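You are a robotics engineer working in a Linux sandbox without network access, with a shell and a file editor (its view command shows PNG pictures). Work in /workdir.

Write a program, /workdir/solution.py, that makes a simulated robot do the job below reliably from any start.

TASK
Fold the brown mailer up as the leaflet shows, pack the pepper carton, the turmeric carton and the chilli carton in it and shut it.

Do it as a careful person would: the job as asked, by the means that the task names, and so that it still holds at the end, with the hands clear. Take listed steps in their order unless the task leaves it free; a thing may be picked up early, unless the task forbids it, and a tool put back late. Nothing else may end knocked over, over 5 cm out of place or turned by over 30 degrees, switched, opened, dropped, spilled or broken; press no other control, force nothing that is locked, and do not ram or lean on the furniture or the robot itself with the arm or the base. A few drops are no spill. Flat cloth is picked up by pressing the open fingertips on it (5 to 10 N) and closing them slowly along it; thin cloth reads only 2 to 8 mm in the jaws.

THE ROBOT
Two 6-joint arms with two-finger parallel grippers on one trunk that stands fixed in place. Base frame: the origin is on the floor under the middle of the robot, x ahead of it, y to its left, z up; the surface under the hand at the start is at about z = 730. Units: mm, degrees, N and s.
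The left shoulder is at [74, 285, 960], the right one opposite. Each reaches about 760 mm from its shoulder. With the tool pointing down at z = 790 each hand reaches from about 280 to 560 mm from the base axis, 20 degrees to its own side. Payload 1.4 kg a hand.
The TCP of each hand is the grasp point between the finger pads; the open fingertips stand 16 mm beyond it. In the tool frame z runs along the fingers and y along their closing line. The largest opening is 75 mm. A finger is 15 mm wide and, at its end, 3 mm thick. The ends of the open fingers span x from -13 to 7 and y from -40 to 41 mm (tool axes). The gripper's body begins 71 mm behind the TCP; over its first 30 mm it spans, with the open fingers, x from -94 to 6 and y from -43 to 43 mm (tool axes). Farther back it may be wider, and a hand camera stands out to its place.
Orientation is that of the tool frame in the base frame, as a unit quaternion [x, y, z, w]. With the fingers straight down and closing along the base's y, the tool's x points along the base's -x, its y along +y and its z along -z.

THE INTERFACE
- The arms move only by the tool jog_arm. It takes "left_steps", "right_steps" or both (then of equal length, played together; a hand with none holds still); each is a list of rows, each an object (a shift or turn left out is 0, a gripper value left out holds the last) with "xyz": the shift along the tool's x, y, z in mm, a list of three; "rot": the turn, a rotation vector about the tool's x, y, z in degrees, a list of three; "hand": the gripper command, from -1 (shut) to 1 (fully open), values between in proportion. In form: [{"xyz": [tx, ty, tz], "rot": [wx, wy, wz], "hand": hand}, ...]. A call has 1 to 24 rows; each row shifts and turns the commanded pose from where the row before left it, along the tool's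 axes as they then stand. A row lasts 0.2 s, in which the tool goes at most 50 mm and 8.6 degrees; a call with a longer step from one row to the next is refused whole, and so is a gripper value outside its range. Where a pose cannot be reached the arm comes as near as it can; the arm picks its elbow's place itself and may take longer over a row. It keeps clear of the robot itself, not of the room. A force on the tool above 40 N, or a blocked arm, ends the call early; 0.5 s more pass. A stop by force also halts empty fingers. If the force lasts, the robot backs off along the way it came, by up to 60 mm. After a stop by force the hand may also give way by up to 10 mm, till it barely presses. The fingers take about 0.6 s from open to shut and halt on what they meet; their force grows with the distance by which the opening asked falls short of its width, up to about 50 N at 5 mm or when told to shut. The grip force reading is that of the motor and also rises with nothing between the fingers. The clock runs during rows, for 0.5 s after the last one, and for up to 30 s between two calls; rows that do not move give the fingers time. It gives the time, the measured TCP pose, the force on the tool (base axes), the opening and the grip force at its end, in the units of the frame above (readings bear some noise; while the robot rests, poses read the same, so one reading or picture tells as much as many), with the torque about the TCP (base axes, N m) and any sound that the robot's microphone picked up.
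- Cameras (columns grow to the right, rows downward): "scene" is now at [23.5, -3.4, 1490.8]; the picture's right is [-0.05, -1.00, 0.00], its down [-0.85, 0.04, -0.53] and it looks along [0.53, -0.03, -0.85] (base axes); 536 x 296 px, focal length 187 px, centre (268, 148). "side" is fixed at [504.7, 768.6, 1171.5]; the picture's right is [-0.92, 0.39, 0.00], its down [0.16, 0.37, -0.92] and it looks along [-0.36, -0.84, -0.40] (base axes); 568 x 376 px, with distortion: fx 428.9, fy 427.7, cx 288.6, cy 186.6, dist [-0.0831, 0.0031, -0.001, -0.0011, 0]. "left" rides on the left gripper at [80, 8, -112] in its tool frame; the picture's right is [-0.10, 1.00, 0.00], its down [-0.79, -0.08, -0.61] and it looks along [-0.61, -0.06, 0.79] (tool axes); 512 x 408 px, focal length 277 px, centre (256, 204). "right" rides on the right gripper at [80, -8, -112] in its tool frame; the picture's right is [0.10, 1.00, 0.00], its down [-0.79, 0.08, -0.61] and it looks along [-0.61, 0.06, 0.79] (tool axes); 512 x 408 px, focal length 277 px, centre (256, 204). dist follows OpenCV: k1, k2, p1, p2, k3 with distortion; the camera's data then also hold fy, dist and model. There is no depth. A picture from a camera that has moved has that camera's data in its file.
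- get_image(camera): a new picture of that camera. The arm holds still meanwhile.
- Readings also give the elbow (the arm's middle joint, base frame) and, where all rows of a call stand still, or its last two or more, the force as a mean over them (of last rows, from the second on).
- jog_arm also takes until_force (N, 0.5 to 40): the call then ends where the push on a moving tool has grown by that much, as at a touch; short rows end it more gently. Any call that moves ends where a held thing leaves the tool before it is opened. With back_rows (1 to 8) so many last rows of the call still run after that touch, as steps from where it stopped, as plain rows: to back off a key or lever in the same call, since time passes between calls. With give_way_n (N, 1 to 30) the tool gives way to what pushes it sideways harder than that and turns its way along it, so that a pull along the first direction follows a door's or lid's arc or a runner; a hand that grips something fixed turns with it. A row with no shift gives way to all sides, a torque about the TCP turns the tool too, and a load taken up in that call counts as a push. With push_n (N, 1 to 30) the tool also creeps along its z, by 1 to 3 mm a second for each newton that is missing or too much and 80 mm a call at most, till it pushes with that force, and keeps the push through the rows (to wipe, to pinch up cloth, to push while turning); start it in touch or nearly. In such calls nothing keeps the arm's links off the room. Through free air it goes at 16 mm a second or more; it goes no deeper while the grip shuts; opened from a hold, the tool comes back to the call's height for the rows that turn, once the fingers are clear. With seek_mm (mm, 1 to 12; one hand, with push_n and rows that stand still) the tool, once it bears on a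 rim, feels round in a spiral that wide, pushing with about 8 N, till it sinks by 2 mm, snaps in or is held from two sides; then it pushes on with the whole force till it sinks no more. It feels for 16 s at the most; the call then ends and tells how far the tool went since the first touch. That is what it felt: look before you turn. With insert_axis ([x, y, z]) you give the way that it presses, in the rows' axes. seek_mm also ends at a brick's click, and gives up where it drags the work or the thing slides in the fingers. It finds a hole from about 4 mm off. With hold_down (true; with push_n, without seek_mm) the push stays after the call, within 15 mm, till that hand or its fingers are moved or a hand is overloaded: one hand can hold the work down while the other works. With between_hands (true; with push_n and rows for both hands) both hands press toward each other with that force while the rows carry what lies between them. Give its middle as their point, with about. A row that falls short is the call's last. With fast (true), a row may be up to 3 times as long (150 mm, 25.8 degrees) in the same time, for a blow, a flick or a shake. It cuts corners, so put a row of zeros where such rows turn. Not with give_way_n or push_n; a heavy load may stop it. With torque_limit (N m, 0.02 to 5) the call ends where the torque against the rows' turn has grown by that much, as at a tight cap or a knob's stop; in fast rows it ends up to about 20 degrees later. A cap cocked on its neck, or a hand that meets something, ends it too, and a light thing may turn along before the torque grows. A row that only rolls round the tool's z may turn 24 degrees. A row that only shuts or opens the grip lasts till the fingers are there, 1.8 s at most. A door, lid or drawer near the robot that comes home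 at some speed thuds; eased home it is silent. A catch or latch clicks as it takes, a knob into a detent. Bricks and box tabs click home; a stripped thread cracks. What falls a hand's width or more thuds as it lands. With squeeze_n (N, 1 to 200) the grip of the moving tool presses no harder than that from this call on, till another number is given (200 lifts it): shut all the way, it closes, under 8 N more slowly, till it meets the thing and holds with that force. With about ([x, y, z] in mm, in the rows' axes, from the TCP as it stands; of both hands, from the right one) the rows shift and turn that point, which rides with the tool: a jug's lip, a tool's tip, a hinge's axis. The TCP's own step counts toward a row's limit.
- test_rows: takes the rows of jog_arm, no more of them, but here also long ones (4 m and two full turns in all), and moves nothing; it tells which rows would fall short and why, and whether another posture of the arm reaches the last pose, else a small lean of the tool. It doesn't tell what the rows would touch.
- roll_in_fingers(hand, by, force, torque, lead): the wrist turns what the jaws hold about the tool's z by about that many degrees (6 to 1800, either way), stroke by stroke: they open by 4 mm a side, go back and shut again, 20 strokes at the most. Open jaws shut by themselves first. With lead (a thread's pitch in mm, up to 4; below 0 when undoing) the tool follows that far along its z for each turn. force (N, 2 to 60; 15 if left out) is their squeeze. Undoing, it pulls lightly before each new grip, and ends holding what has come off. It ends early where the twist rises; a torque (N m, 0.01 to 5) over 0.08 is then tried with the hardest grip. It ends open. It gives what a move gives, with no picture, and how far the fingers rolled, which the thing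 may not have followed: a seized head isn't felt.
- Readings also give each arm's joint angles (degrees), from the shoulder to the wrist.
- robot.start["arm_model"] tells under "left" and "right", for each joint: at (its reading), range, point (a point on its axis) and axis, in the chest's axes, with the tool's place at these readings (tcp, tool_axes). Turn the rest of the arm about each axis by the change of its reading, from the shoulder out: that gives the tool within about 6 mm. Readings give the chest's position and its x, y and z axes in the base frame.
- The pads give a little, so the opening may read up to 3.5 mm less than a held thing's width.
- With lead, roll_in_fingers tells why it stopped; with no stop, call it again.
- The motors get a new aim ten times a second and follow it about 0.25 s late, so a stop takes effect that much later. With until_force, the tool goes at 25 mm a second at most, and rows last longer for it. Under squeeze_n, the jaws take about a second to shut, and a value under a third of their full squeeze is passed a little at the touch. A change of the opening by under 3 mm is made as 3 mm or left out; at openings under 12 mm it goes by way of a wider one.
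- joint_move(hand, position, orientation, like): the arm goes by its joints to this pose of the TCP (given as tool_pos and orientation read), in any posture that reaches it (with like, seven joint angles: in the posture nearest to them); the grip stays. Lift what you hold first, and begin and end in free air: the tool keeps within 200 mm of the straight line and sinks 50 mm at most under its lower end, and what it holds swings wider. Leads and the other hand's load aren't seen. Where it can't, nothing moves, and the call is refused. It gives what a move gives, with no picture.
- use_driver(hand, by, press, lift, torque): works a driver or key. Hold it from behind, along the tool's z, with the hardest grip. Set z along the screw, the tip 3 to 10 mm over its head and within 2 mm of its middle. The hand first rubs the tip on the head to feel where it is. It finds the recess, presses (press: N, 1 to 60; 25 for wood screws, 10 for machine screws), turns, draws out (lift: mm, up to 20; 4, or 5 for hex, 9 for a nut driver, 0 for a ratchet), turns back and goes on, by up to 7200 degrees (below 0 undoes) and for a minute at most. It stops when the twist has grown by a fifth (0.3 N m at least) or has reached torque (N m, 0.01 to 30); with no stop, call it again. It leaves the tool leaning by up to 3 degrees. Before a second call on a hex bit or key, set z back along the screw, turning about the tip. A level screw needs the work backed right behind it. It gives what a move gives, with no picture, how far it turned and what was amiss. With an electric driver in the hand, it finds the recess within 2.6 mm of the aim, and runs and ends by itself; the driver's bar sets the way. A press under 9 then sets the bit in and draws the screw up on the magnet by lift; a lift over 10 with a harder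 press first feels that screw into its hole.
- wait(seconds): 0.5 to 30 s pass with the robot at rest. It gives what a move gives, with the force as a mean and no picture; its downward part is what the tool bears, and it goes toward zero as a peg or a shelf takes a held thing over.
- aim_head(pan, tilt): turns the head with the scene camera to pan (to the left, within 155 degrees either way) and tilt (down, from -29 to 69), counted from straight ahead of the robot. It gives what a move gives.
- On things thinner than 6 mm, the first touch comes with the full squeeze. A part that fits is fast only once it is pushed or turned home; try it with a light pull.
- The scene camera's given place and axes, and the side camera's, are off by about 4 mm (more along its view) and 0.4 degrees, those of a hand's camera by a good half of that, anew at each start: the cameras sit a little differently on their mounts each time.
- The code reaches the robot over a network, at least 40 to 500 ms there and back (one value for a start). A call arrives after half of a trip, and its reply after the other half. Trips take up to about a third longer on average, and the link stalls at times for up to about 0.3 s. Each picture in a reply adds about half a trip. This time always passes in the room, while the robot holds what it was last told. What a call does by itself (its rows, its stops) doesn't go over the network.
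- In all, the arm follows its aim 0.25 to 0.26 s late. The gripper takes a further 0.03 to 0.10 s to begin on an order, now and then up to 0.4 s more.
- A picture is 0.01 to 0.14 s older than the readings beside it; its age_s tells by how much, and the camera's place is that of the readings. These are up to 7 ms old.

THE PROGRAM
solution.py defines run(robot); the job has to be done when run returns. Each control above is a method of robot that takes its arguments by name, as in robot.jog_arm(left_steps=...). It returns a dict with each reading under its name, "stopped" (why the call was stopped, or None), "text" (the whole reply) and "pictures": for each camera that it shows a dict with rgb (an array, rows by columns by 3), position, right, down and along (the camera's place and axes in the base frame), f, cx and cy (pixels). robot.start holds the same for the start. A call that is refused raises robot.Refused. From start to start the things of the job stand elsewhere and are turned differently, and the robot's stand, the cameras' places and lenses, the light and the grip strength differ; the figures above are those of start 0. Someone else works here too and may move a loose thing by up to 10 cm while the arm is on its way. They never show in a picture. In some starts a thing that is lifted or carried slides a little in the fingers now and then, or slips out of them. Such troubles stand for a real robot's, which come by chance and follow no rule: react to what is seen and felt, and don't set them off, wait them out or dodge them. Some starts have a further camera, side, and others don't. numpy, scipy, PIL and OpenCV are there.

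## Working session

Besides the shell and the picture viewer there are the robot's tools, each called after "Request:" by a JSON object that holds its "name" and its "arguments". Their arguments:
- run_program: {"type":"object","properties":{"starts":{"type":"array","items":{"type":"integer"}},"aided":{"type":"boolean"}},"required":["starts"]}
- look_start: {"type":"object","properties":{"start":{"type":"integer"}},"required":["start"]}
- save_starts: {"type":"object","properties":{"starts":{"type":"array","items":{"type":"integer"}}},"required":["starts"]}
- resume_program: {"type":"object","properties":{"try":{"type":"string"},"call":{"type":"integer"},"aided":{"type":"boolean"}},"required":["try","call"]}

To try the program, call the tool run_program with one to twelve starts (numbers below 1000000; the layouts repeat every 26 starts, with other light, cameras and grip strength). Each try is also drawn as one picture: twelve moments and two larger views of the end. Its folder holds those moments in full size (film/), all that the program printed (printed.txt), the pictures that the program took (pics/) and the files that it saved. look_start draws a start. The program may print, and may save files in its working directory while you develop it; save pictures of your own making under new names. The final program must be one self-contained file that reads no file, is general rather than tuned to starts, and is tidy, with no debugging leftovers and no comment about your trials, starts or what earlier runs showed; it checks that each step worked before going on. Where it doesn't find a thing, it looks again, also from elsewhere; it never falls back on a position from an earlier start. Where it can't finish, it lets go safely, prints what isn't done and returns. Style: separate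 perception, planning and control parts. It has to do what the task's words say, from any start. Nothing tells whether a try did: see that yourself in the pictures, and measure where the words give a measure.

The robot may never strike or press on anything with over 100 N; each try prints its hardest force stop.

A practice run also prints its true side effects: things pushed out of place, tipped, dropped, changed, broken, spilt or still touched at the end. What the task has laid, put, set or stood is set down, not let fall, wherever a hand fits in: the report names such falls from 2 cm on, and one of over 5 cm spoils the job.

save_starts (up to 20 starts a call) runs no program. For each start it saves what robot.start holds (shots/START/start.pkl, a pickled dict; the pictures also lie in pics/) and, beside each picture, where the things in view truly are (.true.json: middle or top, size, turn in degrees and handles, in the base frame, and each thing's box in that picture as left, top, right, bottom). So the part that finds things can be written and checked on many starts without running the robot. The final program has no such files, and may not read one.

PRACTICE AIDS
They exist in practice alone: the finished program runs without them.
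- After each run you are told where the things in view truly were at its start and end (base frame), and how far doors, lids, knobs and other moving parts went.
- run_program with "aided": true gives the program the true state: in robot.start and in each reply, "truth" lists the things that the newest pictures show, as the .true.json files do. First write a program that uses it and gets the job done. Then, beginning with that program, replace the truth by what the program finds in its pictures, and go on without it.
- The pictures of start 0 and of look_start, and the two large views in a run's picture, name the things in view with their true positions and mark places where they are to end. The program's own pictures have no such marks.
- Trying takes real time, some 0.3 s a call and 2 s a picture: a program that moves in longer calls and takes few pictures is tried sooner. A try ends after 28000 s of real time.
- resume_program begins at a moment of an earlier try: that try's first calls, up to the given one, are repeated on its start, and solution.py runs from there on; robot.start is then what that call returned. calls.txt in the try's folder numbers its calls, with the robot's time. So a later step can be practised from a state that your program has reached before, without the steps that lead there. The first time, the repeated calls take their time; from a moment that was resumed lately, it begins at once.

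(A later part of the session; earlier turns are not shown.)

```bash
cd /workdir; cat src/*job*.py
```

```text
class Worker:
    """The moves and looks that all steps are made of."""
    FLAT_VIEWS = [((62, 40, 0), (8, -12), -60, 310), ((95, 40, 0), (5, -14), 0, 270), ((62, 40, 0), (20, 10), -90, 240),
                  ((62, 40, 0), (45, -5), -90, 260), ((62, 40, 0), (12, -33), -96, 250), ((62, 40, 0), (35, 0), -140, 260),
                  ((62, 40, 0), (32, 0), 0, 250)]
    BOX_VIEWS = [((40, 15, 45), (14, -20), -55, 300), ((30, 15, 45), (42, -8), -20, 290), ((35, 15, 45), (16, -36), -96, 290),
                 ((45, 15, 45), (45, -8), -90, 290)]
    HIGH_VIEW = ((60, 10, 0), (10, -14), -55, 420)

    def __init__(self, robot):
        self.robot, self.world, self.driver = robot, World(), Driver(robot)
        self.arms, self.move = self.driver.arms, self.driver.move
        self.eyes, self.strokes = Eyes(robot, self.arms, self.world), Strokes(self.world)
        self.router, self.stager = Router(self.arms, self.world), Stager(self.arms, self.world)
        self.holder = self.carried = None

    def reach(self, goals):
        goals = {side: self.arms[side].nearest(goal) for side, goal in goals.items()}
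        try:
            moves = self.router.plan(goals)
        except NoWay:
            if len(goals) < 2:
                raise
            self.reach({RIGHT: self.stager.at_rest(RIGHT)})
            moves = self.router.plan(goals)
        for paths in moves:
            self.driver.play(paths)
            for side in paths:
                self.arms[side].aim = goals[side]

    def stroke(self, side, keys, speed=60.0, rest=0):
        if min(self.stager.gap({side: key.aim, -side: self.arms[-side].aim}) for key in keys) < 3:
            raise NoWay('the other hand is in the way')
        self.eyes.tracker.loosen(**{crease: 9.0 for key in keys for crease in key.angles})
        self.move({side: [key.aim for key in keys]}, speed, rest)
        for key in keys:
            self.world.angles.update(key.angles)

    def press(self, side, aim, others=None):
        """One hand presses the card down, while the other may go to its place."""
        self.reach({side: aim.backed(20), **(others or {})})
        self.move({side: [aim.backed(3), aim]}, 45)

    def shift(self, side, shifts, through=()):
        """Moves a hand by the first of these shifts that it reaches."""
        arm = self.arms[side]
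        aims = [(through[-1] if through else arm.aim).moved(shift) for shift in shifts]
        self.move({side: [*through, next((aim for aim in aims if arm.margin(aim) > 1), aims[-1])]}, 110)

    def withdraw(self, side, way, through=()):
        """Draws a hand back along its fingers, or more upwards where it has to."""
        along = (through[-1] if through else self.arms[side].aim).R[:, 2]
        self.shift(side, [part * way * unit(lift * Z - along) for part in (1, 0.6, 0.3) for lift in (0, 1, 9)], through)

    def let_go(self, side, opening=30.0):
        arm = self.arms[side]
        if self.holder == side:
            self.holder = None
            self.eyes.tracker.loosen(front=6)
        self.withdraw(side, 50, [arm.aim.backed(0), arm.aim.backed(0).opened(max(opening, arm.aim.opening))])

    def go_to_view(self, view, sides, frame=None):
        """Brings these hands to a viewpoint, and tells which of them got there."""
        frame = level(*self.world.mailer[:2, 3], -90, BOARD_Z) if frame is None else frame
        frame[0, 3] = max(frame[0, 3], 300)
        goals = {side: self.stager.viewpoint(side, frame, *view) for side in sides}
        for some in [sides] + [[side] for side in sides if len(sides) > 1]:
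            if self.stager.gap({side: goals[side] if side in some else arm.aim for side, arm in self.arms.items()}) > 20:
                with suppress(NoWay):
                    self.reach({side: goals[side] for side in some})
                    return some
        return []

    def free_hands(self):
        return [side for side in self.arms if side != self.holder]

    def views(self):
        return self.BOX_VIEWS if self.world.angles['back'] > 30 else self.FLAT_VIEWS[:4]

    def look(self, shift=6.0, turn=3.0, views=None, or_else=None):
        """Looks at the mailer with the free hands, from more viewpoints where the first ones do not bear the model out."""
        tracker, pictures = self.eyes.tracker, []
        tracker.loosen(shift, turn, **dict.fromkeys(CREASES, 1.5))
        for view in views or self.views():
            pictures = (pictures + [self.eyes.picture(side) for side in self.go_to_view(view, self.free_hands())])[-2:]
            if len(pictures) > 1:
                if tracker.update(pictures, False, or_else):
                    return pictures
                tracker.loosen(6, 3)
                if tracker.update(pictures, True, or_else):
                    return pictures
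        raise Trouble('the mailer is not where it was')

    def calibrate(self, views):
        """Looks at the resting mailer from several postures, to learn where the hands truly are."""
        pictures = []
        for view in views:
            taken = [self.eyes.picture(side) for side in self.go_to_view(view, self.free_hands())]
            pictures += [picture for picture in taken if self.eyes.tracker.update([picture])]
        if len({picture.arm.side for picture in pictures}) < 2:
            raise Trouble('the hands do not see the mailer')
        return pictures

    def survey(self):
        """Finds the mailer from the head, with the hands out of the way."""
        self.reach({side: self.stager.aside(side) for side in self.arms})
        for pan, tilt in ((0, 58), (-20, 50), (20, 66)):
            self.robot.aim_head(pan=pan, tilt=tilt)
            scene = self.eyes.picture()
            if (self.eyes.find_blank if self.world.angles['back'] < 30 else self.eyes.find_mailer)(scene):
                return scene
        raise Trouble('the mailer is not found')

    def recover(self):
        """Frees the hands and finds the mailer again, from high above it or from the head."""
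        for ask_head in (False, True, True):
            try:
                self.clear_hands()
                if ask_head:
                    self.survey()
                self.look(12, 6, [self.HIGH_VIEW])
                return self.look(3, 2)
            except Trouble as trouble:
                print(f'While looking again: {trouble}.')
        raise Failure('finding the mailer again')

    def clear_hands(self):
        """Sets down what is carried, lets go and lifts both hands over all that may stand on the board."""
        if self.carried:
            (side, aim), self.carried = self.carried, None
            if self.arms[side].width > 34:
                self.reach({side: aim.moved(72 * Z)})
                self.move({side: aim.backed(0)}, 60)
        for side in sorted(self.arms, key=lambda side: side == self.holder):
            arm = self.arms[side]
            arm.carry()
            if self.stager.room(side, arm.aim, self.world.obstacles()) < 25 or arm.where(TIP)[2] < BOARD_Z + 70:
                with suppress(Trouble):
                    self.let_go(side, 45 if side == self.holder or arm.width > 0.6 else 0)
        self.holder = None
        for side, arm in self.arms.items():
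            if (rise := BOARD_Z + 200 - arm.where(TIP)[2]) > 10:
                with suppress(Trouble):
                    self.shift(side, [part * rise * (Z - side * out * Y) for part in (1, 0.7, 0.4) for out in (0.3, 0)])

    def give_up(self):
        try:
            self.clear_hands()
        except (Trouble, self.robot.Refused) as trouble:
            print(f'The hands are not clear: {trouble}.')

    def ensure(self, what, done, action, tries=3):
        """Acts until the pictures show that a step is done."""
        for _ in range(tries):
            if done():
                return
            try:
                action()
            except Trouble as trouble:
                print(f'While {what}: {trouble}.')
                self.recover()
        if not done():
            raise Failure(what)


class Job(Worker):
    """The steps of the leaflet, in their order."""
    LEANING_SLOPE, LID_SLOPE, TUCK_SLOPE = 73.0, 94.0, 118.0
    SPRUNG_LID = dict(lid=46.0, tuck=58.0)
    row_closed = False

    def work(self):
        angles = self.world.angles
        self.get_ready()
        self.ensure('folding the front wall up', lambda: angles['front'] > 55, self.fold_front)
        self.ensure('lifting the lid', lambda: angles['back'] > 35, self.lift_lid)
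        self.ensure('folding the back wall up', lambda: angles['back'] > 78, self.fold_back)
        for side in (LEFT, RIGHT):
            self.fold_ears(side)
        for side in (RIGHT, LEFT):
            self.ensure('rolling the side walls in', lambda: self.world.locked(side), lambda: self.roll_side(side), 4)
        for name in CartonFinder.COLOURS:
            self.ensure(f'packing the {name} carton', lambda: name in self.world.packed, lambda: self.pack(name), 5)
        self.ensure('pushing the cartons together', lambda: self.row_closed, self.close_row, 4)
        self.ensure('shutting the lid', self.is_shut, self.shut_lid)

    def get_ready(self):
        self.ensure('looking for the blank', lambda: self.eyes.tracker.knows_arms(), self.first_look)

    def first_look(self):
        pictures = [self.survey()]
        pictures += [picture for side in self.arms if self.eyes.tracker.update([picture := self.eyes.picture(side)])]
        self.eyes.find_cartons(pictures + self.calibrate(self.FLAT_VIEWS[:2]))

    def lay_blank(self, goal):
        def placed():
            D = inv(goal) @ self.world.mailer
            return abs(D[0, 3] - D[1, 3]) < 7 and np.hypot(*D[:2, 3]) < 15 and abs(heading(D)) < 4

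        self.ensure('clearing the board', lambda: not self.stager.in_the_way(goal), lambda: self.clear_way(goal), 8)
        self.ensure('laying the blank straight', placed, lambda: self.drag(goal), 8)

    def clear_way(self, goal):
        name = self.stager.in_the_way(goal)[0]
        side = self.stager.nearer_hand(name)
        self.pull_carton(side, name, self.stager.free_spot(side, name, self.stager.taken_ground(goal)))

    def drag(self, goal):
        end, ways = self.stager.drag(goal)
        self.reach({side: way[0].moved(21 * Z) for side, way in ways.items()})
        pressing = {side: [replace(aim, force=-11 * Z) for aim in way] for side, way in ways.items()}
        self.move({side: [way[0].moved(2 * Z)] + pressing[side] for side, way in ways.items()}, 45, rest=1)
        for _ in range(4):
            lags = {side: (way[-1].point - self.arms[side].where()) * [1, 1, 0] for side, way in ways.items()}
            if max(map(np.linalg.norm, lags.values())) < 3:
                break
            self.move({side: replace(arm.aim, point=arm.aim.point + 0.9 * lags[side]) for side, arm in self.arms.items()}, 45, rest=1)
        self.move({side: [pressing[side][-1], way[-1].moved(25 * Z)] for side, way in ways.items()}, 100)
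        self.world.mailer = end
        self.look(8, 4)

    def fold_front(self):
        self.lay_blank(self.stager.work_place(at_edge=True))
        if not self.eyes.tracker.knows_arms(closely=True):
            self.calibrate(self.FLAT_VIEWS[1:])
        under, over, away = self.strokes.front_wall()
        self.press(LEFT, self.strokes.press(LEFT, -10, 24, (30, 15), -44), {RIGHT: under[0].aim})
        self.stroke(RIGHT, under[1:], 40)
        self.stroke(RIGHT, over, rest=1)
        self.stroke(RIGHT, away, 100)
        self.withdraw(LEFT, 40)
        self.look()

    def pinch_wall(self, side, u, lean):
        """Takes the front wall between the fingers, follows its edge up and draws the mailer to its work place."""
        grip, front = self.strokes.wall_grip(side, u, lean), np.radians(self.world.angles['front'])
        slack, drop = 52 * np.cos(front), 52 * (1 - np.sin(front))
        around = grip.moved(-slack / 2 * self.world.mailer[:3, 1] - drop * Z).opened(34 + abs(slack))
        self.reach({side: around.backed(48 + drop), -side: self.stager.at_rest(-side)})
        self.holder = side
        self.move({side: [around, grip]}, rest=2)
        if self.arms[side].width < 0.6:
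            raise Trouble('the front wall is not between the fingers')
        place = self.stager.work_place()
        self.move({side: self.strokes.wall_grip(side, u, lean, place)}, 40)
        self.world.mailer = place
        self.eyes.tracker.settle(front=90.0)

    def release_wall(self):
        """Lets the front wall go; it leans out until a side wall holds its ear."""
        if self.holder:
            self.let_go(self.holder, 40)
            self.world.angles['front'] = 86.0 if any(map(self.world.locked, self.arms)) else 68.0

    def hold_wall(self, side):
        """Pinches the front wall, sets the mailer on its work place and holds it down there."""
        if self.holds_wall(side):
            return
        self.release_wall()
        self.pinch_wall(side, 49 if self.world.locked(side) else 56, 36)
        self.move({side: replace(self.arms[side].aim, force=-8 * Z)}, 40)
        if self.world.angles['outer' + SUFFIX[-side]] < 25:
            self.eyes.tracker.loosen(**{ear + SUFFIX[-side]: 7 for ear in ('fear', 'bear') if self.world.angles[ear + SUFFIX[-side]] > 30})
        self.look(8, 4)
        if not self.holds_wall(side):
            raise Trouble('the front wall has slid in the fingers')

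    def holds_wall(self, side):
        u, v, _ = apply(inv(self.world.mailer), self.arms[side].where())
        return self.holder == side and self.arms[side].width > 0.6 and abs(v + 46) < 9 and 30 < side * u < 78

    def square_up(self):
        """Brings the mailer back to its work place if it has strayed."""
        off = inv(self.stager.work_place()) @ self.world.mailer
        if np.hypot(*off[:2, 3]) > 55 or abs(heading(off)) > 6:
            self.hold_wall(LEFT)
            self.release_wall()
            self.look()

    def lift_lid(self):
        """Tips the blank to get a finger under the lid, and gives the back wall its first fold."""
        self.pinch_wall(LEFT, 40, 15)
        self.look(8, 4)
        strokes, grip = self.strokes, self.arms[LEFT].aim
        beside = [strokes.under_lid(*point).aim for point in ((142, 150, 22), (138, 150, 7), (100, 150, 6))]
        self.reach({RIGHT: beside[0]})
        self.move({LEFT: [strokes.tipped(grip, LEFT, 10)] * 2, RIGHT: beside[1:]})
        self.move({LEFT: [grip, grip.opened(30), grip.opened(30).moved(44 * Z)]})
        self.holder = None
        self.press(LEFT, strokes.press(LEFT, 66, -8, (40, -6), -140))
        self.world.angles.update(front=74, back=5, lid=1, wingR=10)
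        self.eyes.tracker.loosen(5, 2, back=2, lid=2, wingR=2.9)
        self.eyes.tracker.update([self.eyes.picture(RIGHT)])
        self.stroke(RIGHT, strokes.lid_lift(), 80)
        self.withdraw(LEFT, 50)
        self.look(8, 4)

    def fold_back(self):
        self.square_up()
        rise, over, away = self.strokes.back_wall()
        self.press(LEFT, self.strokes.flap_press(LEFT), {RIGHT: rise[0].aim})
        self.stroke(RIGHT, rise[1:], 80)
        self.stroke(RIGHT, over, 40)
        self.driver.wait(5)
        self.stroke(RIGHT, away, 100)
        self.withdraw(LEFT, 50)
        self.world.angles.update(front=64, bearL=-15, bearR=-15)
        self.eyes.tracker.loosen(front=9, bearL=9, bearR=9)
        self.look(10, 5)

    def open_ears(self, side):
        return [wall for wall in ('back', 'front') if self.world.angles[wall[0] + 'ear' + SUFFIX[side]] < 72]

    def fold_ears(self, side):
        self.ensure('folding the ears in', lambda: not self.open_ears(side), lambda: self.fold_ear(side), 6)

    def fold_ear(self, side):
        self.hold_wall(-side)
        for wall in self.open_ears(side)[:1]:
            keys, away = self.strokes.ear(side, wall)
            self.reach({side: keys[0].aim.backed(35)})
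            self.stroke(side, keys, 70, rest=2)
            self.stroke(side, away, 100)
            self.eyes.tracker.loosen(**{'wing' + SUFFIX[side]: 6})
            self.look(4, 2.5)
            if wall in self.open_ears(side):
                self.release_wall()

    def stand_back(self, side):
        """Takes the lid, pushes the back wall upright with it and leans it back out of the way."""
        self.hold_wall(-side)
        self.take_lid(side)
        self.world.angles.update(back=90, lid=-5)
        upright, push = self.strokes.lid_grip(side, self.LEANING_SLOPE), 0 if self.world.locked(-side) else 6
        self.move({side: [upright, replace(upright, force=self.world.mailer[:3, :3] @ [0, -push, -3])]}, 40)
        self.driver.wait(3)
        self.move({side: [upright, upright.opened(40), upright.opened(40).backed(90)]}, 70)
        self.world.angles['wing' + SUFFIX[side]] = 6
        self.eyes.tracker.loosen(back=6 * bool(push), lid=9, wingR=6, wingL=6)
        self.look(3, 2)

    def roll_side(self, side):
        strokes, angles = self.strokes, self.world.angles
        self.hold_wall(-side)
        if angles['outer' + SUFFIX[side]] < 25:
            self.fold_ears(side)
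        self.ensure('standing the back wall up', lambda: self.world.free_to_roll(side), lambda: self.stand_back(side))
        self.hold_wall(-side)
        held, (under, roll, shut) = self.arms[-side].aim, strokes.side_wall(side)
        if angles['outer' + SUFFIX[side]] > 25:
            over = strokes.over_wall(side)
            self.reach({side: over[0].aim})
            self.stroke(side, over[1:] + roll[-1:])
        else:
            self.reach({side: under[0]})
            tipping = [strokes.tipped(held, -side, 8)] * 2 + [held.backed(0), held]
            self.move({side: under[1:] + [roll[0].aim, roll[1].aim], -side: tipping}, 50)
            self.stroke(side, roll[2:], 70)
        self.stroke(side, shut, 40, rest=1)
        self.release_wall()
        self.shift(-side, [side * way * Y + 10 * Z for way in (110, 80, 55)])
        clicked = self.latch_wall(side)
        self.eyes.tracker.loosen(wingR=9, wingL=9, back=9)
        self.look(10, 5)
        if clicked and self.world.locked(side):
            folds = dict(outer=89.5, top=87, inner=93, fear=89.5, bear=89.5)
            self.eyes.tracker.settle(**{name + SUFFIX[side]: angle for name, angle in folds.items()})
            self.eyes.tracker.settle(**{wall: 89.5 for wall in ('front', 'back') if angles[wall] > 78})

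    def latch_wall(self, side):
        """Shutting the tilted fingers lifts a side wall's tab over the base; tilting them on pushes it into its slot, with a click."""
        clamp, self.holder = self.strokes.wall_clamp, side
        self.driver.sounds()
        for first in (10, 14, 8, 18):
            self.move({side: [clamp(side, first, 30), clamp(side, first)]}, rest=2)
            for tilt in range(first + 8, 27, 4) if self.arms[side].width < 6 + 0.65 * first else ():
                if 'click' not in self.driver.heard:
                    self.move({side: clamp(side, tilt, force=(2, 0, -8))}, rest=1)
            self.move({side: self.arms[side].aim.backed(0).opened(30)}, 80)
            if clicked := 'click' in self.driver.sounds():
                break
        self.move({side: clamp(side, 0, 27).moved(side * 8 * self.world.mailer[:3, 0])}, 80)
        self.let_go(side)
        return clicked

    def see_carton(self, side, name):
        """Looks for a carton with one hand from where it is, then from above its last place, then from the head."""
        if self.eyes.find_cartons([self.eyes.picture(side)], [name]).get(name, 99) < 3:
            return
        if name in self.world.cartons:
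            place = self.world.cartons[name][:2, 3]
            for lean in (-15, -40, 15):
                if self.go_to_view(((0, 0, 10), (0, lean), -90, 290), [side], self.stager.facing(side, place)):
                    if self.eyes.find_cartons([self.eyes.picture(side)], [name]).get(name, 99) < 6:
                        return
        self.world.note_carton(name)
        self.eyes.find_cartons([self.survey()] + [self.eyes.picture(side) for side in self.arms], [name])
        if name not in self.world.cartons:
            raise Trouble(f'the {name} carton is not found')

    def still_there(self, side, name):
        expected = self.world.cartons[name][:3, 3].copy()
        self.see_carton(side, name)
        return np.linalg.norm(self.world.cartons[name][:3, 3] - expected) < 25

    def pull_carton(self, side, name, goal):
        """Draws a carton over the board towards a goal."""
        first, *_ = self.stager.carton_pull(side, name, goal)
        self.reach({side: self.stager.hovering(first), -side: self.stager.at_rest(-side)})
        if not self.still_there(side, name):
            return
        first, last, end = self.stager.carton_pull(side, name, goal)
        self.reach({side: first.moved(25 * Z)})
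        self.move({side: first}, 50, rest=1)
        self.move({side: [first.towards(last, 0.2)]}, 40)
        self.move({side: last}, 70, rest=1)
        off = last.moved(6 * unit(first.point - last.point))
        self.move({side: [off.moved(8 * Z), off.moved(25 * Z), self.stager.hovering(off)]}, 100)
        self.world.cartons[name][:2, 3] = end
        self.see_carton(side, name)

    def take_carton(self, name):
        """Grips a carton across its width, after drawing it to where that can be done. Gives the hand and its lean."""
        if name not in self.world.cartons:
            self.see_carton(RIGHT, name)
        for _ in range(9):
            side = self.stager.nearer_hand(name)
            self.reach({-side: self.stager.at_rest(-side)})
            if not (grip := self.stager.carton_grip(side, name)):
                self.pull_carton(side, name, self.stager.free_spot(side, name))
                continue
            self.reach({side: grip[1].moved(45 * Z)})
            if self.still_there(side, name) and (grip := self.stager.carton_grip(side, name)):
                lean, aim = grip
                self.reach({side: aim.moved(25 * Z)})
                touching = replace(aim, force=-2.5 * Z)
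                self.move({side: [aim.moved(9 * Z), aim.moved(4.5 * Z), aim, touching, touching.opened(30)]}, rest=2)
                if abs(self.arms[side].width - 38.5) > 3:
                    raise Trouble(f'the {name} carton is not between the fingers')
                return side, lean
        raise Trouble(f'the {name} carton cannot be taken')

    def pack(self, name):
        self.square_up()
        side, lean = self.take_carton(name)
        arm, tracker = self.arms[side], self.eyes.tracker
        self.world.note_carton(name)
        self.holder, self.carried = side, (side, arm.aim)
        self.move({side: arm.aim.moved(72 * Z)}, 100)
        arm.carry(self.stager.held_carton(lean))
        self.reach({side: self.stager.carton_place(side, lean)[0].moved(-35 * self.world.mailer[:3, 1])})
        tracker.loosen(3, 1.5)
        if not tracker.update([self.eyes.picture(side)]):
            self.look()
        home = self.lower_carton(side, lean)
        self.move({side: home}, 40, rest=1)
        self.holder = self.carried = None
        arm.carry()
        aside = self.world.mailer[:3, 0] / 3
        self.move({side: [home.moved(max(width - 40, 0) * aside).opened(width) for width in (34, 34, 37, 37, 41, 41, 45)]}, rest=2)
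        if len(self.world.packed) == 1:
            self.move({side: [arm.aim.backed(26), *self.stager.carton_shove(side)]}, 50)
        self.withdraw(side, 70)
        self.see_packed(name)

    def lower_carton(self, side, lean):
        """Lowers the carried carton to the mailer's floor, a little to one side if it lands on something."""
        for nudge in (0, 3.5, -3.5):
            over, down, home = self.stager.carton_place(side, lean, nudge)
            self.reach({side: over})
            self.move({side: [down.towards(over, 0.25), down]}, 50, rest=1)
            if self.arms[side].where()[2] < down.point[2] + 4.5:
                return home
            self.move({side: over}, 80)
        raise Trouble('the carton does not go down')

    def see_packed(self, name):
        """Looks into the mailer, from more viewpoints if the first do not show a carton."""
        for first in range(len(self.BOX_VIEWS)):
            pictures = self.look(4, 2, self.BOX_VIEWS[first:] + self.BOX_VIEWS[:first])
            if name in self.eyes.find_cartons(pictures, [name], 14):
                return

    def close_row(self):
        """Pushes the cartons together from both side walls, to make room for the lid's wings.

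        A finger that lands on a carton drags it off the wall instead, and has to come again."""
        finger, heights = self.strokes.row_finger, dict.fromkeys(self.arms, 23)
        self.reach({side: finger(side, 68, 32).backed(55) for side in self.arms})
        self.move({side: [finger(side, 68, 32), finger(side, 80, 28)] for side in self.arms})
        for _ in range(3):
            heights = {side: z if self.arms[side].bears_down() else z - 4 for side, z in heights.items()}
            self.move({side: finger(side, 80, z, push=3) for side, z in heights.items()}, 40, rest=1)
        landed = any(arm.bears_down() for arm in self.arms.values())
        ways = {side: self.strokes.row_squeeze(side, z) for side, z in heights.items()}
        self.move({side: squeeze for side, (squeeze, _) in ways.items()}, 30, rest=2)
        span = np.linalg.norm(self.arms[LEFT].where() - self.arms[RIGHT].where())
        self.move({side: away for side, (_, away) in ways.items()}, 80)
        self.eyes.find_cartons(self.look(4, 2), doubt=5)
        self.row_closed = not landed and span < 3 * CARTON[0] + 24 and len(self.world.packed) == len(CartonFinder.COLOURS)

    def is_shut(self):
        return self.world.lid_slope() > 172

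    def take_lid(self, side, others=None):
        strokes, slope = self.strokes, self.world.lid_slope()
        grip = replace(strokes.lid_grip(side, slope, 60), R=strokes.lid_grip(side, max(slope, 72)).R)
        self.reach({side: grip.backed(90), **(others or {})})
        self.move({side: [grip, strokes.lid_grip(side, max(slope, 76), 12), strokes.lid_grip(side, max(slope, 78))]}, 70, rest=2)
        if self.arms[side].width < 0.6:
            raise Trouble('the lid is not between the fingers')

    def tilt_lid(self, slope):
        self.world.mailer = self.stager.work_place()
        self.stroke(self.holder, [Key(self.strokes.lid_grip(self.holder, slope), {'lid': slope - self.world.angles['back']})], 50)

    def release_lid(self, side, slope):
        self.move({side: self.strokes.lid_release(side, slope)}, 70)
        wing = 'wing' + SUFFIX[side]
        self.world.angles[wing] = min(self.world.angles[wing], 98)

    def fold_wing(self, side):
        self.look()
        slope = self.world.lid_slope()
        keys = self.strokes.wing(side, slope)
        self.reach({side: keys[0].aim.backed(30)})
        self.stroke(side, keys[:4], 70)
        self.stroke(side, keys[4:], 50, rest=2)
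        if self.arms[side].width > 9:
            raise Trouble('the wing does not fold flat')
        return slope

    def shut_lid(self):
        self.fold_wings()
        opening = self.fold_tuck()
        strokes = self.strokes
        self.stroke(LEFT, [strokes.tuck(LEFT, slope, 118, opening, lean) for slope, lean in ((132, 12), (144, 22), (157, 30))], 40)
        self.stroke(LEFT, [strokes.lid_top(LEFT, *key) for key in ((159, 36, 10, 2), (165, 50, 0, 2), (180, 50, -5, 6))], 40, rest=2)
        self.withdraw(LEFT, 115)
        self.world.angles['lid'] = 90
        self.eyes.tracker.loosen(lid=9, tuck=9)
        self.look(8, 4, or_else=self.SPRUNG_LID)

    def fold_wings(self):
        """The left hand steadies the lid while the right one folds its wing; that one then holds the lid by it."""
        if self.world.lid_slope() > 112 or self.world.angles['wingL'] > 45:
            keys = self.strokes.lid_prop(LEFT, self.TUCK_SLOPE + 2)
            self.reach({LEFT: keys[0].aim.backed(60), RIGHT: self.stager.at_rest(RIGHT)})
            self.holder = LEFT
            self.stroke(LEFT, keys)
            self.fold_wing(RIGHT)
            self.withdraw(LEFT, 80)
        else:
            self.square_up()
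            self.take_lid(LEFT, {RIGHT: self.stager.at_rest(RIGHT)})
            self.holder = LEFT
            self.tilt_lid(self.LID_SLOPE)
            self.release_lid(LEFT, self.fold_wing(RIGHT))
        self.holder = RIGHT
        for _ in range(3):
            if self.world.angles['wingL'] < 84:
                self.tilt_lid(self.LID_SLOPE)
                self.release_lid(LEFT, self.fold_wing(LEFT))
            self.tilt_lid(self.TUCK_SLOPE)
            self.look(8, 4)
            if self.world.angles['wingL'] >= 84:
                return
        raise Trouble('the left wing does not stay in')

    def fold_tuck(self):
        """Folds the tuck over and pinches it against the lid till the wings stop it. Gives the fingers' opening."""
        tuck, slope = partial(self.strokes.tuck, LEFT, self.world.lid_slope()), self.world.lid_slope()
        self.reach({LEFT: tuck(-35, 44).aim})
        self.stroke(LEFT, [tuck(angle, 44, push=push) for angle, push in ((0, 0), (35, 2), (65, 3), (95, 4.5), (118, 5))])
        for opening in (34, 30, 26, 22, 18):
            self.stroke(LEFT, [tuck(118, opening, push=4)], rest=2)
            if self.arms[LEFT].squeeze > 1.8:
                break
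        self.stroke(LEFT, [tuck(118, opening)])
        self.release_lid(RIGHT, slope)
        self.holder = None
        self.reach({RIGHT: self.stager.at_rest(RIGHT)})
        return opening
```

```bash
cd /workdir; cat src/blank.py src/world.py src/strokes.py
```

```text
def mirrored(points):
    return [(-u, v) for u, v in points]


def symmetric(half):
    return half + mirrored(half[::-1])


def make_panels():
    """The blank, flat: name -> (parent, hinge point, hinge axis, outline). u points right, v to the lid."""
    notch = [(10.5, -98), (9.1, -92.8), (5.2, -88.9), (0.01, -87.5)]
    tuck = [(75, 188), (75, 216), (72.3, 226), (65, 233.3), (55, 236)]
    panels = {
        'base': (None, (0, 0), X, symmetric([(85.5, -46), (85.5, 46)])),
        'front': ('base', (0, -46), -X, symmetric([(83, -46), (83, -98)] + notch)),
        'back': ('base', (0, 46), X, symmetric([(83, 46), (83, 98)])),
        'lid': ('back', (0, 98), X, symmetric([(77, 98), (77, 188)])),
        'tuck': ('lid', (0, 188), X, symmetric(tuck))}
    ear = [(83, 48.5), (121, 48.5), (125, 52), (125, 80), (96, 96), (83, 96.5)]
    wing = [(77, 101), (85, 102.5), (95, 107), (105, 116), (114, 127), (121, 138), (121, 168), (77, 183)]
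    inner = [(143, -43), (192.5, -40.5), (192.5, -9), (194.5, -8), (194.5, 8), (192.5, 9), (192.5, 40.5), (143, 43)]
    for side, s in (('R', 1), ('L', -1)):
        for name, parent, u, outline in (
                ('fear', 'front', 83, [(u, -v) for u, v in ear]), ('bear', 'back', 83, ear), ('wing', 'lid', 77, wing),
                ('outer', 'base', 85.5, [(85.5, -47), (138, -47), (138, 47), (85.5, 47)]),
                ('top', 'outer' + side, 138, [(138, -43.5), (143, -43.5), (143, 43.5), (138, 43.5)]),
                ('inner', 'top' + side, 143, inner)):
            panels[name + side] = (parent, (s * u, 0), -s * Y, outline if s > 0 else mirrored(outline))
    return {n: (p, np.array([*h, 0.0]), a, np.array([[*q, 0.0] for q in o])) for n, (p, h, a, o) in panels.items()}


PANELS = make_panels()


def panel_frames(angles):
    """Where each panel's flat outline goes in the mailer's frame at these fold angles."""
    frames = {}
    for name, (parent, hinge, axis, _) in PANELS.items():
        frames[name] = np.eye(4) if parent is None else frames[parent] @ turn_about(hinge, axis, angles.get(name, 0.0))
    return frames


def make_labels():
    image = np.full((1000, 1000), -1, np.int16)
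    for k, (_, _, _, outline) in enumerate(PANELS.values()):
        cv2.fillPoly(image, [np.int32((outline[:, :2] + 250) * 32)], k, shift=4)
    return image


LABELS = make_labels()


def panel_at(points):
    """The number of the panel at these points of the flat blank, or -1."""
    cells = np.clip(np.rint((points[..., :2] + 250) * 2), 0, 999).astype(int)
    return LABELS[cells[..., 1], cells[..., 0]]


def panel_points(step=9.0):
    """Points spread over each panel and along its rim."""
    out = {}
    for name, (_, _, _, outline) in PANELS.items():
        rim = [a + (b - a) * t for a, b in zip(outline, np.roll(outline, -1, 0))
               for t in np.arange(0, 1, step / max(step, np.linalg.norm(b - a)))]
        lo, hi = outline.min(0), outline.max(0)
        contour = outline[:, :2].astype(np.float32)
        grid = [(u, v, 0.0) for u in np.arange(lo[0], hi[0], 1.6 * step) for v in np.arange(lo[1], hi[1], 1.6 * step)
                if cv2.pointPolygonTest(contour, (float(u), float(v)), True) > 4]
        out[name] = np.array(rim + grid)
    return out


PANEL_POINTS = panel_points()
SUFFIX = {RIGHT: 'R', LEFT: 'L'}
LOWEST = 'the lowest corner of the fingertips'
BOARD, BOARD_Z, BOARD_THICKNESS = np.array([900.0, 360.0]), 740.0, 10.0
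CARTON = np.array([40.0, 62.0, 17.0])
CARTON_TOP = np.array([(u, v, 0.5) for u in (-0.5, 0, 0.5) for v in (-0.5, -0.17, 0.17, 0.5)]) * CARTON
CARTON_RIM = np.array([(u, v, 0) for u, v in product(np.linspace(-0.5, 0.5, 21), repeat=2) if max(abs(u), abs(v)) == 0.5]) * CARTON
CARTON_CORNERS = np.array([(u, v, z) for u in (-0.5, 0.5) for v in (-0.5, 0.5) for z in (-0.5, 0.5)]) * CARTON


class World:
    """What is known of the things on the board. The board's y points away from the robot."""
    LEAFLET_GAP, LEAFLET_LEAN = 28.0, np.radians(30)

    def __init__(self):
        self.board = self.mailer = None
        self.angles = {name: 0.0 for name in PANELS if name != 'base'}
        self.cartons, self.packed = {}, {}

    def note_carton(self, name, place=None):
        """A carton lies on the board, or in the mailer, with which it then rides; without a place it is lost from sight."""
        self.cartons.pop(name, None)
        self.packed.pop(name, None)
        if place is not None:
            local = inv(self.mailer) @ place
            if (np.abs(local[:2, 3]) < [72, 36]).all():
                self.packed[name] = local
            else:
                self.cartons[name] = place

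    def board_margin(self, points):
        """How far inside the board's edge these points are."""
        return (BOARD / 2 - np.abs((points[..., :2] - self.board[:2, 3]) @ self.board[:2, :2])).min(-1)

    def headroom(self, points):
        """How far points are above the board and in front of the leaflet, which leans back behind its far edge."""
        if self.board is None:
            return points[:, 2] - BOARD_Z
        _, y, z = apply(inv(self.board), points).T
        return np.minimum(z, (BOARD[1] / 2 + self.LEAFLET_GAP - y) * np.cos(self.LEAFLET_LEAN) + z * np.sin(self.LEAFLET_LEAN))

    def card(self, frame=None):
        """Points all over the mailer, where it is or at another pose."""
        frame, folds = self.mailer if frame is None else frame, panel_frames(self.angles)
        return np.concatenate([apply(frame @ folds[name], points) for name, points in PANEL_POINTS.items()])

    def obstacles(self, but=None):
        """Points on all that stands above the board, with one carton left out."""
        points = [np.zeros((0, 3)) if self.mailer is None else self.card()]
        points = np.concatenate(points + [apply(T, CARTON_TOP) for name, T in self.cartons.items() if name != but])
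        return points[points[:, 2] > BOARD_Z + 4]

    def lid_slope(self):
        return self.angles['back'] + self.angles['lid']

    def locked(self, side):
        """Whether a side wall stands by itself: one that is not latched springs half open."""
        return self.angles['outer' + SUFFIX[side]] > 80

    def free_to_roll(self, side):
        """Whether a side wall would pass the lid's wing, and its top come down on the back ear and not shut it out."""
        wing = 'wing' + SUFFIX[side]
        return self.angles['back'] > 79 and apply(panel_frames(self.angles)[wing], PANEL_POINTS[wing])[:, 1].min() > 41

    def loose_flaps(self):
        """The creases that a passing hand can turn."""
        ears = [ear + S for side, S in SUFFIX.items() for ear in ('fear', 'bear') if not self.locked(side)]
        return ['lid', 'tuck', 'wingR', 'wingL'] + ears + ['front', 'back'] * (len(ears) == 4)


class Hand:
    """Aims of one hand, given in a frame and written for the right hand: the left one's are mirrored in u."""

    def __init__(self, frame, side, lean=(0, 0), camera=-45.0, tip=TIP, opening=0.0):
        self.frame, self.side = frame, side
        self.usual = dict(lean=lean, camera=camera, tip=tip, opening=opening)

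    def __call__(self, u, v, z, force=(0, 0, 0), **changes):
        style = {**self.usual, **changes}
        (lean_u, lean_v), s = style['lean'], self.side
        camera = style['camera'] if s == RIGHT else 180 - style['camera']
        R = from_rotvec([-lean_v, s * lean_u, 0]) @ rot(Z, camera) @ np.diag([1.0, -1.0, -1.0])
        if style['tip'] is LOWEST:
            tip = TIP + np.clip(-8 * R[2], -1, 1) * [7, 3 + style['opening'] / 2, 0]
        else:
            tip = np.array(style['tip'], float) * [1, s, 1]
        F = self.frame[:3, :3]
        return Aim(apply(self.frame, [s * u, v, z]), F @ R, tip, F @ (np.array(force, float) * [s, 1, 1]), float(style['opening']))


@dataclass
class Key:
    """An aim of the working hand, and the crease angles to expect when it is there."""
    aim: Aim
    angles: dict = field(default_factory=dict)


def polar(hand, hinge, out):
    """Aims about a level crease: radius, fold angle and the push that the crease needs."""
    hinge, out = np.array([*hinge, 0.0]), np.array([*out, 0.0])

    def at(radius, angle, push=0.0, **style):
        c, s = np.cos(np.radians(angle)), np.sin(np.radians(angle))
        return hand(*(hinge + radius * (c * out + s * Z)), force=push * (c * Z - s * out), **style)
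    return at


class Strokes:
    """The ways of the fingers for each fold, laid out on the mailer as it was last seen.

    Card springs back to a little over half of its fold, so each crease is folded almost flat to leave it square."""
    CLAMP_Z = 20.0

    def __init__(self, world):
        self.world = world

    def hand(self, side, **style):
        return Hand(self.world.mailer, side, **style)

    def press(self, side, u, v, lean, camera):
        return self.hand(side, lean=lean, camera=camera, tip=LOWEST)(u, v, 1, force=(0, 0, -15))

    def flap_press(self, side):
        """Both fingertips, wide apart, on a side flap: they keep the blank from turning."""
        return self.hand(side, lean=(40, 0), camera=0, tip=(7, 0, 16), opening=54)(160, 0, 1, force=(0, 0, -22))

    def wall_grip(self, side, u, lean, frame=None):
        """The front wall between the fingers."""
        return Hand(self.world.mailer if frame is None else frame, side, (lean, 0), 0, (0, 0, 0))(u, -46, 37)

    def tipped(self, aim, side, angle):
        """An aim that rides with the mailer as this is tipped over its bottom edge on one side."""
        T = turn_about(apply(self.world.mailer, [side * 85, 0, 0]), self.world.mailer[:3, 1], side * angle)
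        return replace(aim, point=apply(T, aim.point) + 2 * Z, R=T[:3, :3] @ aim.R, force=np.zeros(3))

    def front_wall(self):
        """Under the corner that overhangs the board; up and over; and back."""
        hand = self.hand(RIGHT, lean=(5, -16), camera=0, tip=(2, 0, 16))
        at = polar(hand, (70, -46), (0, -1))
        fold = lambda *angles: [Key(at(39, angle), {'front': angle}) for angle in angles]
        return ([Key(hand(70, -114, 18)), Key(hand(70, -112, -9)), Key(hand(70, -87, -8))] + fold(10, 32, 55),
                fold(75, 95, 115, 135, 148, 158), fold(140, 115, 90) + [Key(at(45, 60), {'front': 88})])

    def behind_back(self, radius, angle, push, lean, back, lid=0):
        at = polar(self.hand(RIGHT, camera=-90, tip=(4, 0, 16)), (52, 46), (0, 1))
        return Key(at(radius, angle, push, lean=lean), {'back': back, 'lid': lid})

    def under_lid(self, u, v, z, lean=(54, -4), back=0, lid=0, wing=0):
        return Key(self.hand(RIGHT, lean=lean, camera=-90, tip=(4, 0, 16))(u, v, z), {'back': back, 'lid': lid, 'wingR': wing})

    def lid_lift(self):
        """From under the wing up to past square, back, and out to the right."""
        under, behind = self.under_lid, self.behind_back
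        return [under(78, 149, 11, (54, -4), 12, 5, 28), under(54, 143, 26, (54, -2), 25, 8, 44), under(52, 128, 56, (53, 2), 38, 12, 40),
                under(52, 104, 76, (52, 6), 52, 16, 28), *self.back_rise(), behind(74, 114, 2.5, (36, 8), 110, 6), behind(76, 85, 0, (46, 12), 80),
                behind(78, 62, 0, (50, 10), 62), under(52, 114, 42, (52, 6), 53, 0, 23), under(150, 136, 40, (52, 2), 53, 0, 23)]

    def back_rise(self):
        behind = self.behind_back
        return [behind(78, 66, 2, (50, 10), 62, 12), behind(76, 85, 2.2, (46, 12), 80, 14), behind(75, 105, 2.5, (40, 10), 100, 10)]

    def back_wall(self):
        """In behind the back wall and up; over until the lid lies on the base; and away."""
        under, behind, back = self.under_lid, self.behind_back, self.world.angles['back']
        way_in = [under(150, 136, 40, (52, 2), back, 0, 23), behind(78, min(back - 20, 50), 0, (52, 6), back)]
        over = [behind(56, 141, 4, (20, 3), 140, 6), behind(45, 151, 6, (14, 0), 150), behind(44, 155, 7, (12, 0), 154, -5)]
        away = [behind(48, 140, 0, (24, 5), 135), behind(46, 110, 0, (42, 10), 108), behind(44, 85, 0, (48, 14), 88), behind(44, 60, 0, (48, 14), 88),
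                under(135, 78, 45, (48, 14), 88, 0, 18)]
        return way_in + self.back_rise() + [behind(72, 125, 3, (30, 6), 120, 8)], over, away

    def ear(self, side, wall):
        """A fingertip's way round an ear's crease, and away. The back wall gives, the less the lower its ear is pressed."""
        rest, ear, keys = self.world.angles[wall], wall[0] + 'ear', []
        if wall == 'front':
            table = [(-45, rest, (34, -73), (28, -3), 0), (0, rest, (36, -73), (32, -3), 0), (45, rest, (38, -73), (38, 0), 0),
                     (90, rest, (40, -73), (38, 0), 0), (130, rest, (41, -73), (34, 0), -10), (168, rest, (39, -73), (32, 0), -20)]
        else:
            start = min(self.world.angles[ear + SUFFIX[side]] - 28, -45)
            table = [(start, rest, (29, 61), (42, 8), -90), (0, rest + 2, (30, 61), (44, 4), -90), (45, 87, (34, 64), (54, -10), -100),
                     (90, 85, (34, 65), (56, -22), -111), (125, 80, (34, 60), (53, -35), -123), (166, 74, (34, 58), (51, -41), -128)]
        for angle, tilt, (radius, v), lean, camera in table:
            frame = panel_frames({wall: tilt, ear + 'R': angle})[ear + 'R']
            aim = self.hand(side, lean=lean, camera=camera)(*apply(frame, [83 + radius, v, -4]), force=frame[:3, 2] * max(angle, 0) / 70)
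            keys.append(Key(aim, {ear + SUFFIX[side]: max(angle, 0)}))
        return keys, [keys[4], Key(keys[4].aim.backed(60), {ear + SUFFIX[side]: 90, **({'back': 80} if wall == 'back' else {})})]

    def side_wall(self, side):
        """The inner finger's way under a side flap, up and over; then both fingers close on the double wall."""
        hand, S = self.hand(side, camera=-90, lean=(45, -10)), SUFFIX[side]

        def key(outer, over, lean, opening=0.0):
            frame = panel_frames({'outerR': outer, 'topR': over / 2, 'innerR': over / 2})['innerR']
            aim = hand(*apply(frame, [178, -6, -2]), force=frame[:3, 2] * min(over, 80) / 35, lean=lean, opening=opening, tip=(0, opening / 2 + 1, 16))
            return Key(aim, {'outer' + S: outer, 'top' + S: over / 2, 'inner' + S: over / 2})

        under = [hand(228, -10, 24), hand(214, -10, 7), hand(180, -8, 7)]
        roll = [key(8, 6, (45, -10)), key(22, 20, (45, -14)), key(45, 41, (42, -20)), key(68, 60, (34, -26), 20), key(85, 80, (24, -28), 50),
                key(86, 110, (20, -28), 50)]
        shut = [Key(hand(79, -6, 27, lean=(10, -28), opening=26)), Key(self.wall_clamp(side, 0, 24), {'outer' + S: 90, 'top' + S: 88, 'inner' + S: 92})]
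        return under, roll, shut

    def over_wall(self, side):
        """The inner finger's way onto a side wall that has sprung half open."""
        hand = self.hand(side, camera=-90, lean=(34, -28), opening=50, tip=(0, 26, 16))
        return [Key(hand(u, -6, z)) for u, z in ((98, 80), (92, 58), (55, 56))]

    def wall_clamp(self, side, tilt, opening=0, force=(0, 0, 0)):
        """A side wall between the fingers, which are tilted inwards: the outer one lies on its top, the inner one presses its foot."""
        slant = np.radians(tilt)
        beyond = (52 - self.CLAMP_Z) * np.tan(slant)
        u = 88 + beyond - max(opening, 8 + beyond) / 2 / np.cos(slant)
        return self.hand(side, camera=-90, lean=(-tilt, -28))(u, -6, self.CLAMP_Z, opening=opening, force=force)

    def row_finger(self, side, u, z, opening=44, push=0):
        """The inner finger's pad, with a side wall between the open fingers."""
        return self.hand(side, camera=-90, lean=(0, -32), opening=opening, tip=(0, opening / 2, 16))(u, 1, z, force=(push, 0, 0))

    def row_squeeze(self, side, z):
        """The inner finger pushes the cartons off a side wall till the outer one meets it, and lets go. The right wing needs more room."""
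        opening = 21 + 3 * side
        away = self.row_finger(side, 91 - opening, z + 13, 36)
        return self.row_finger(side, 85.5 - opening, z, opening, -4), [self.row_finger(side, 89 - opening, z, 36), away, away.backed(65)]

    def lid_frame(self, slope, back=None):
        """The frame of the lid's crease: u along it, z along the lid and v out of its outer face."""
        back = np.radians(self.world.angles['back'] if back is None else back)
        return self.world.mailer @ pose(rot(X, slope - 90), [0, 46 + 52 * np.cos(back), 52 * np.sin(back)])

    def lid_hand(self, side, slope):
        return Hand(self.lid_frame(slope), side, lean=(70, 0), camera=0)

    def lid_grip(self, side, slope, opening=0.0):
        """The lid between the fingers, from its side."""
        return self.lid_hand(side, slope)(59, 0, 29, opening=opening)

    def lid_prop(self, side, upright):
        """A fingertip's way in under the tuck of a lid that leans over the mailer, and up with it."""
        tuck, slope = np.radians(self.world.angles['tuck']), self.world.lid_slope()
        along, inward = np.array([0, -np.sin(tuck), np.cos(tuck)]), -np.array([0, np.cos(tuck), np.sin(tuck)])

        def key(slope, gap):
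            spot = apply(self.lid_frame(slope), 90 * Z + 32 * along + gap * inward)
            aim = Hand(pose(self.world.mailer[:3, :3], spot), side, (74, -4), -90)(52, 0, 0)
            return Key(aim, {'lid': slope - self.world.angles['back']})

        return [key(slope, 24)] + [key(step, 9) for step in np.linspace(slope, min(slope, upright), 5)]

    def lid_release(self, side, slope):
        """The front finger gives way to the wing as it springs back, and the hand draws off sideways."""
        hand = self.lid_hand(side, slope)
        wide, out = hand(59, 2, 29, tip=(0, -28, 16), opening=56), hand.frame[:3, 1]
        return [hand(59, 0, 29), wide, wide.backed(45).moved(4 * out), wide.backed(75).moved(8 * out)]

    def wing(self, side, slope):
        """The back finger's way round a wing's crease; it ends with the wing squeezed flat onto the lid."""
        hand, wing = self.lid_hand(side, slope), 'wing' + SUFFIX[side]

        def key(angle, radius, opening):
            c, s = np.cos(np.radians(angle)), np.sin(np.radians(angle))
            push = max(angle, 0) / 55 * (opening > 30)
            return Key(hand(77 + radius * c + 2 * s, 2 * c - radius * s, 44 - max(angle - 90, 0) / 7, force=(-push * s, -push * c, 0),
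                            tip=(0, opening / 2 + 1, 16), opening=opening), {wing: max(angle, 0)})

        return [key(-40, 32, 50), key(0, 32, 50), key(45, 32, 52), key(90, 32, 56), key(125, 31, 52), key(150, 27, 34), key(165, 22, 16),
                Key(self.lid_grip(side, slope), {wing: 172})]

    def tuck(self, side, slope, tuck, opening, lean=0, push=0.0):
        """The front finger on the tuck's outer face, with the other finger behind the lid."""
        lid, c, s = self.lid_frame(slope), np.cos(np.radians(tuck)), np.sin(np.radians(tuck))
        point = apply(lid, [0, 2 * c - 33 * s, 90 + 33 * c + 2 * s])
        hand = Hand(pose(self.world.mailer[:3, :3] @ rot(X, lean), point), side, (25, 0), 0, (7, opening / 2 + 1, 16), opening)
        return Key(replace(hand(12, 0, 0), force=-push * lid[:3, :3] @ [0, c, s]), {'lid': slope - self.world.angles['back'], 'tuck': max(tuck, 0)})

    def lid_top(self, side, slope, opening, lean, force):
        """The back finger on the lid's outer face."""
        frame = pose(self.world.mailer[:3, :3] @ rot(X, lean), apply(self.lid_frame(slope), [0, 1.5, 58]))
        aim = Hand(frame, side, (25, 0), 0, (7, -opening / 2 - 1, 16), opening)(12, 0, 0)
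        return Key(replace(aim, force=-force * Z), {'lid': slope - self.world.angles['back'], 'tuck': 92})
```

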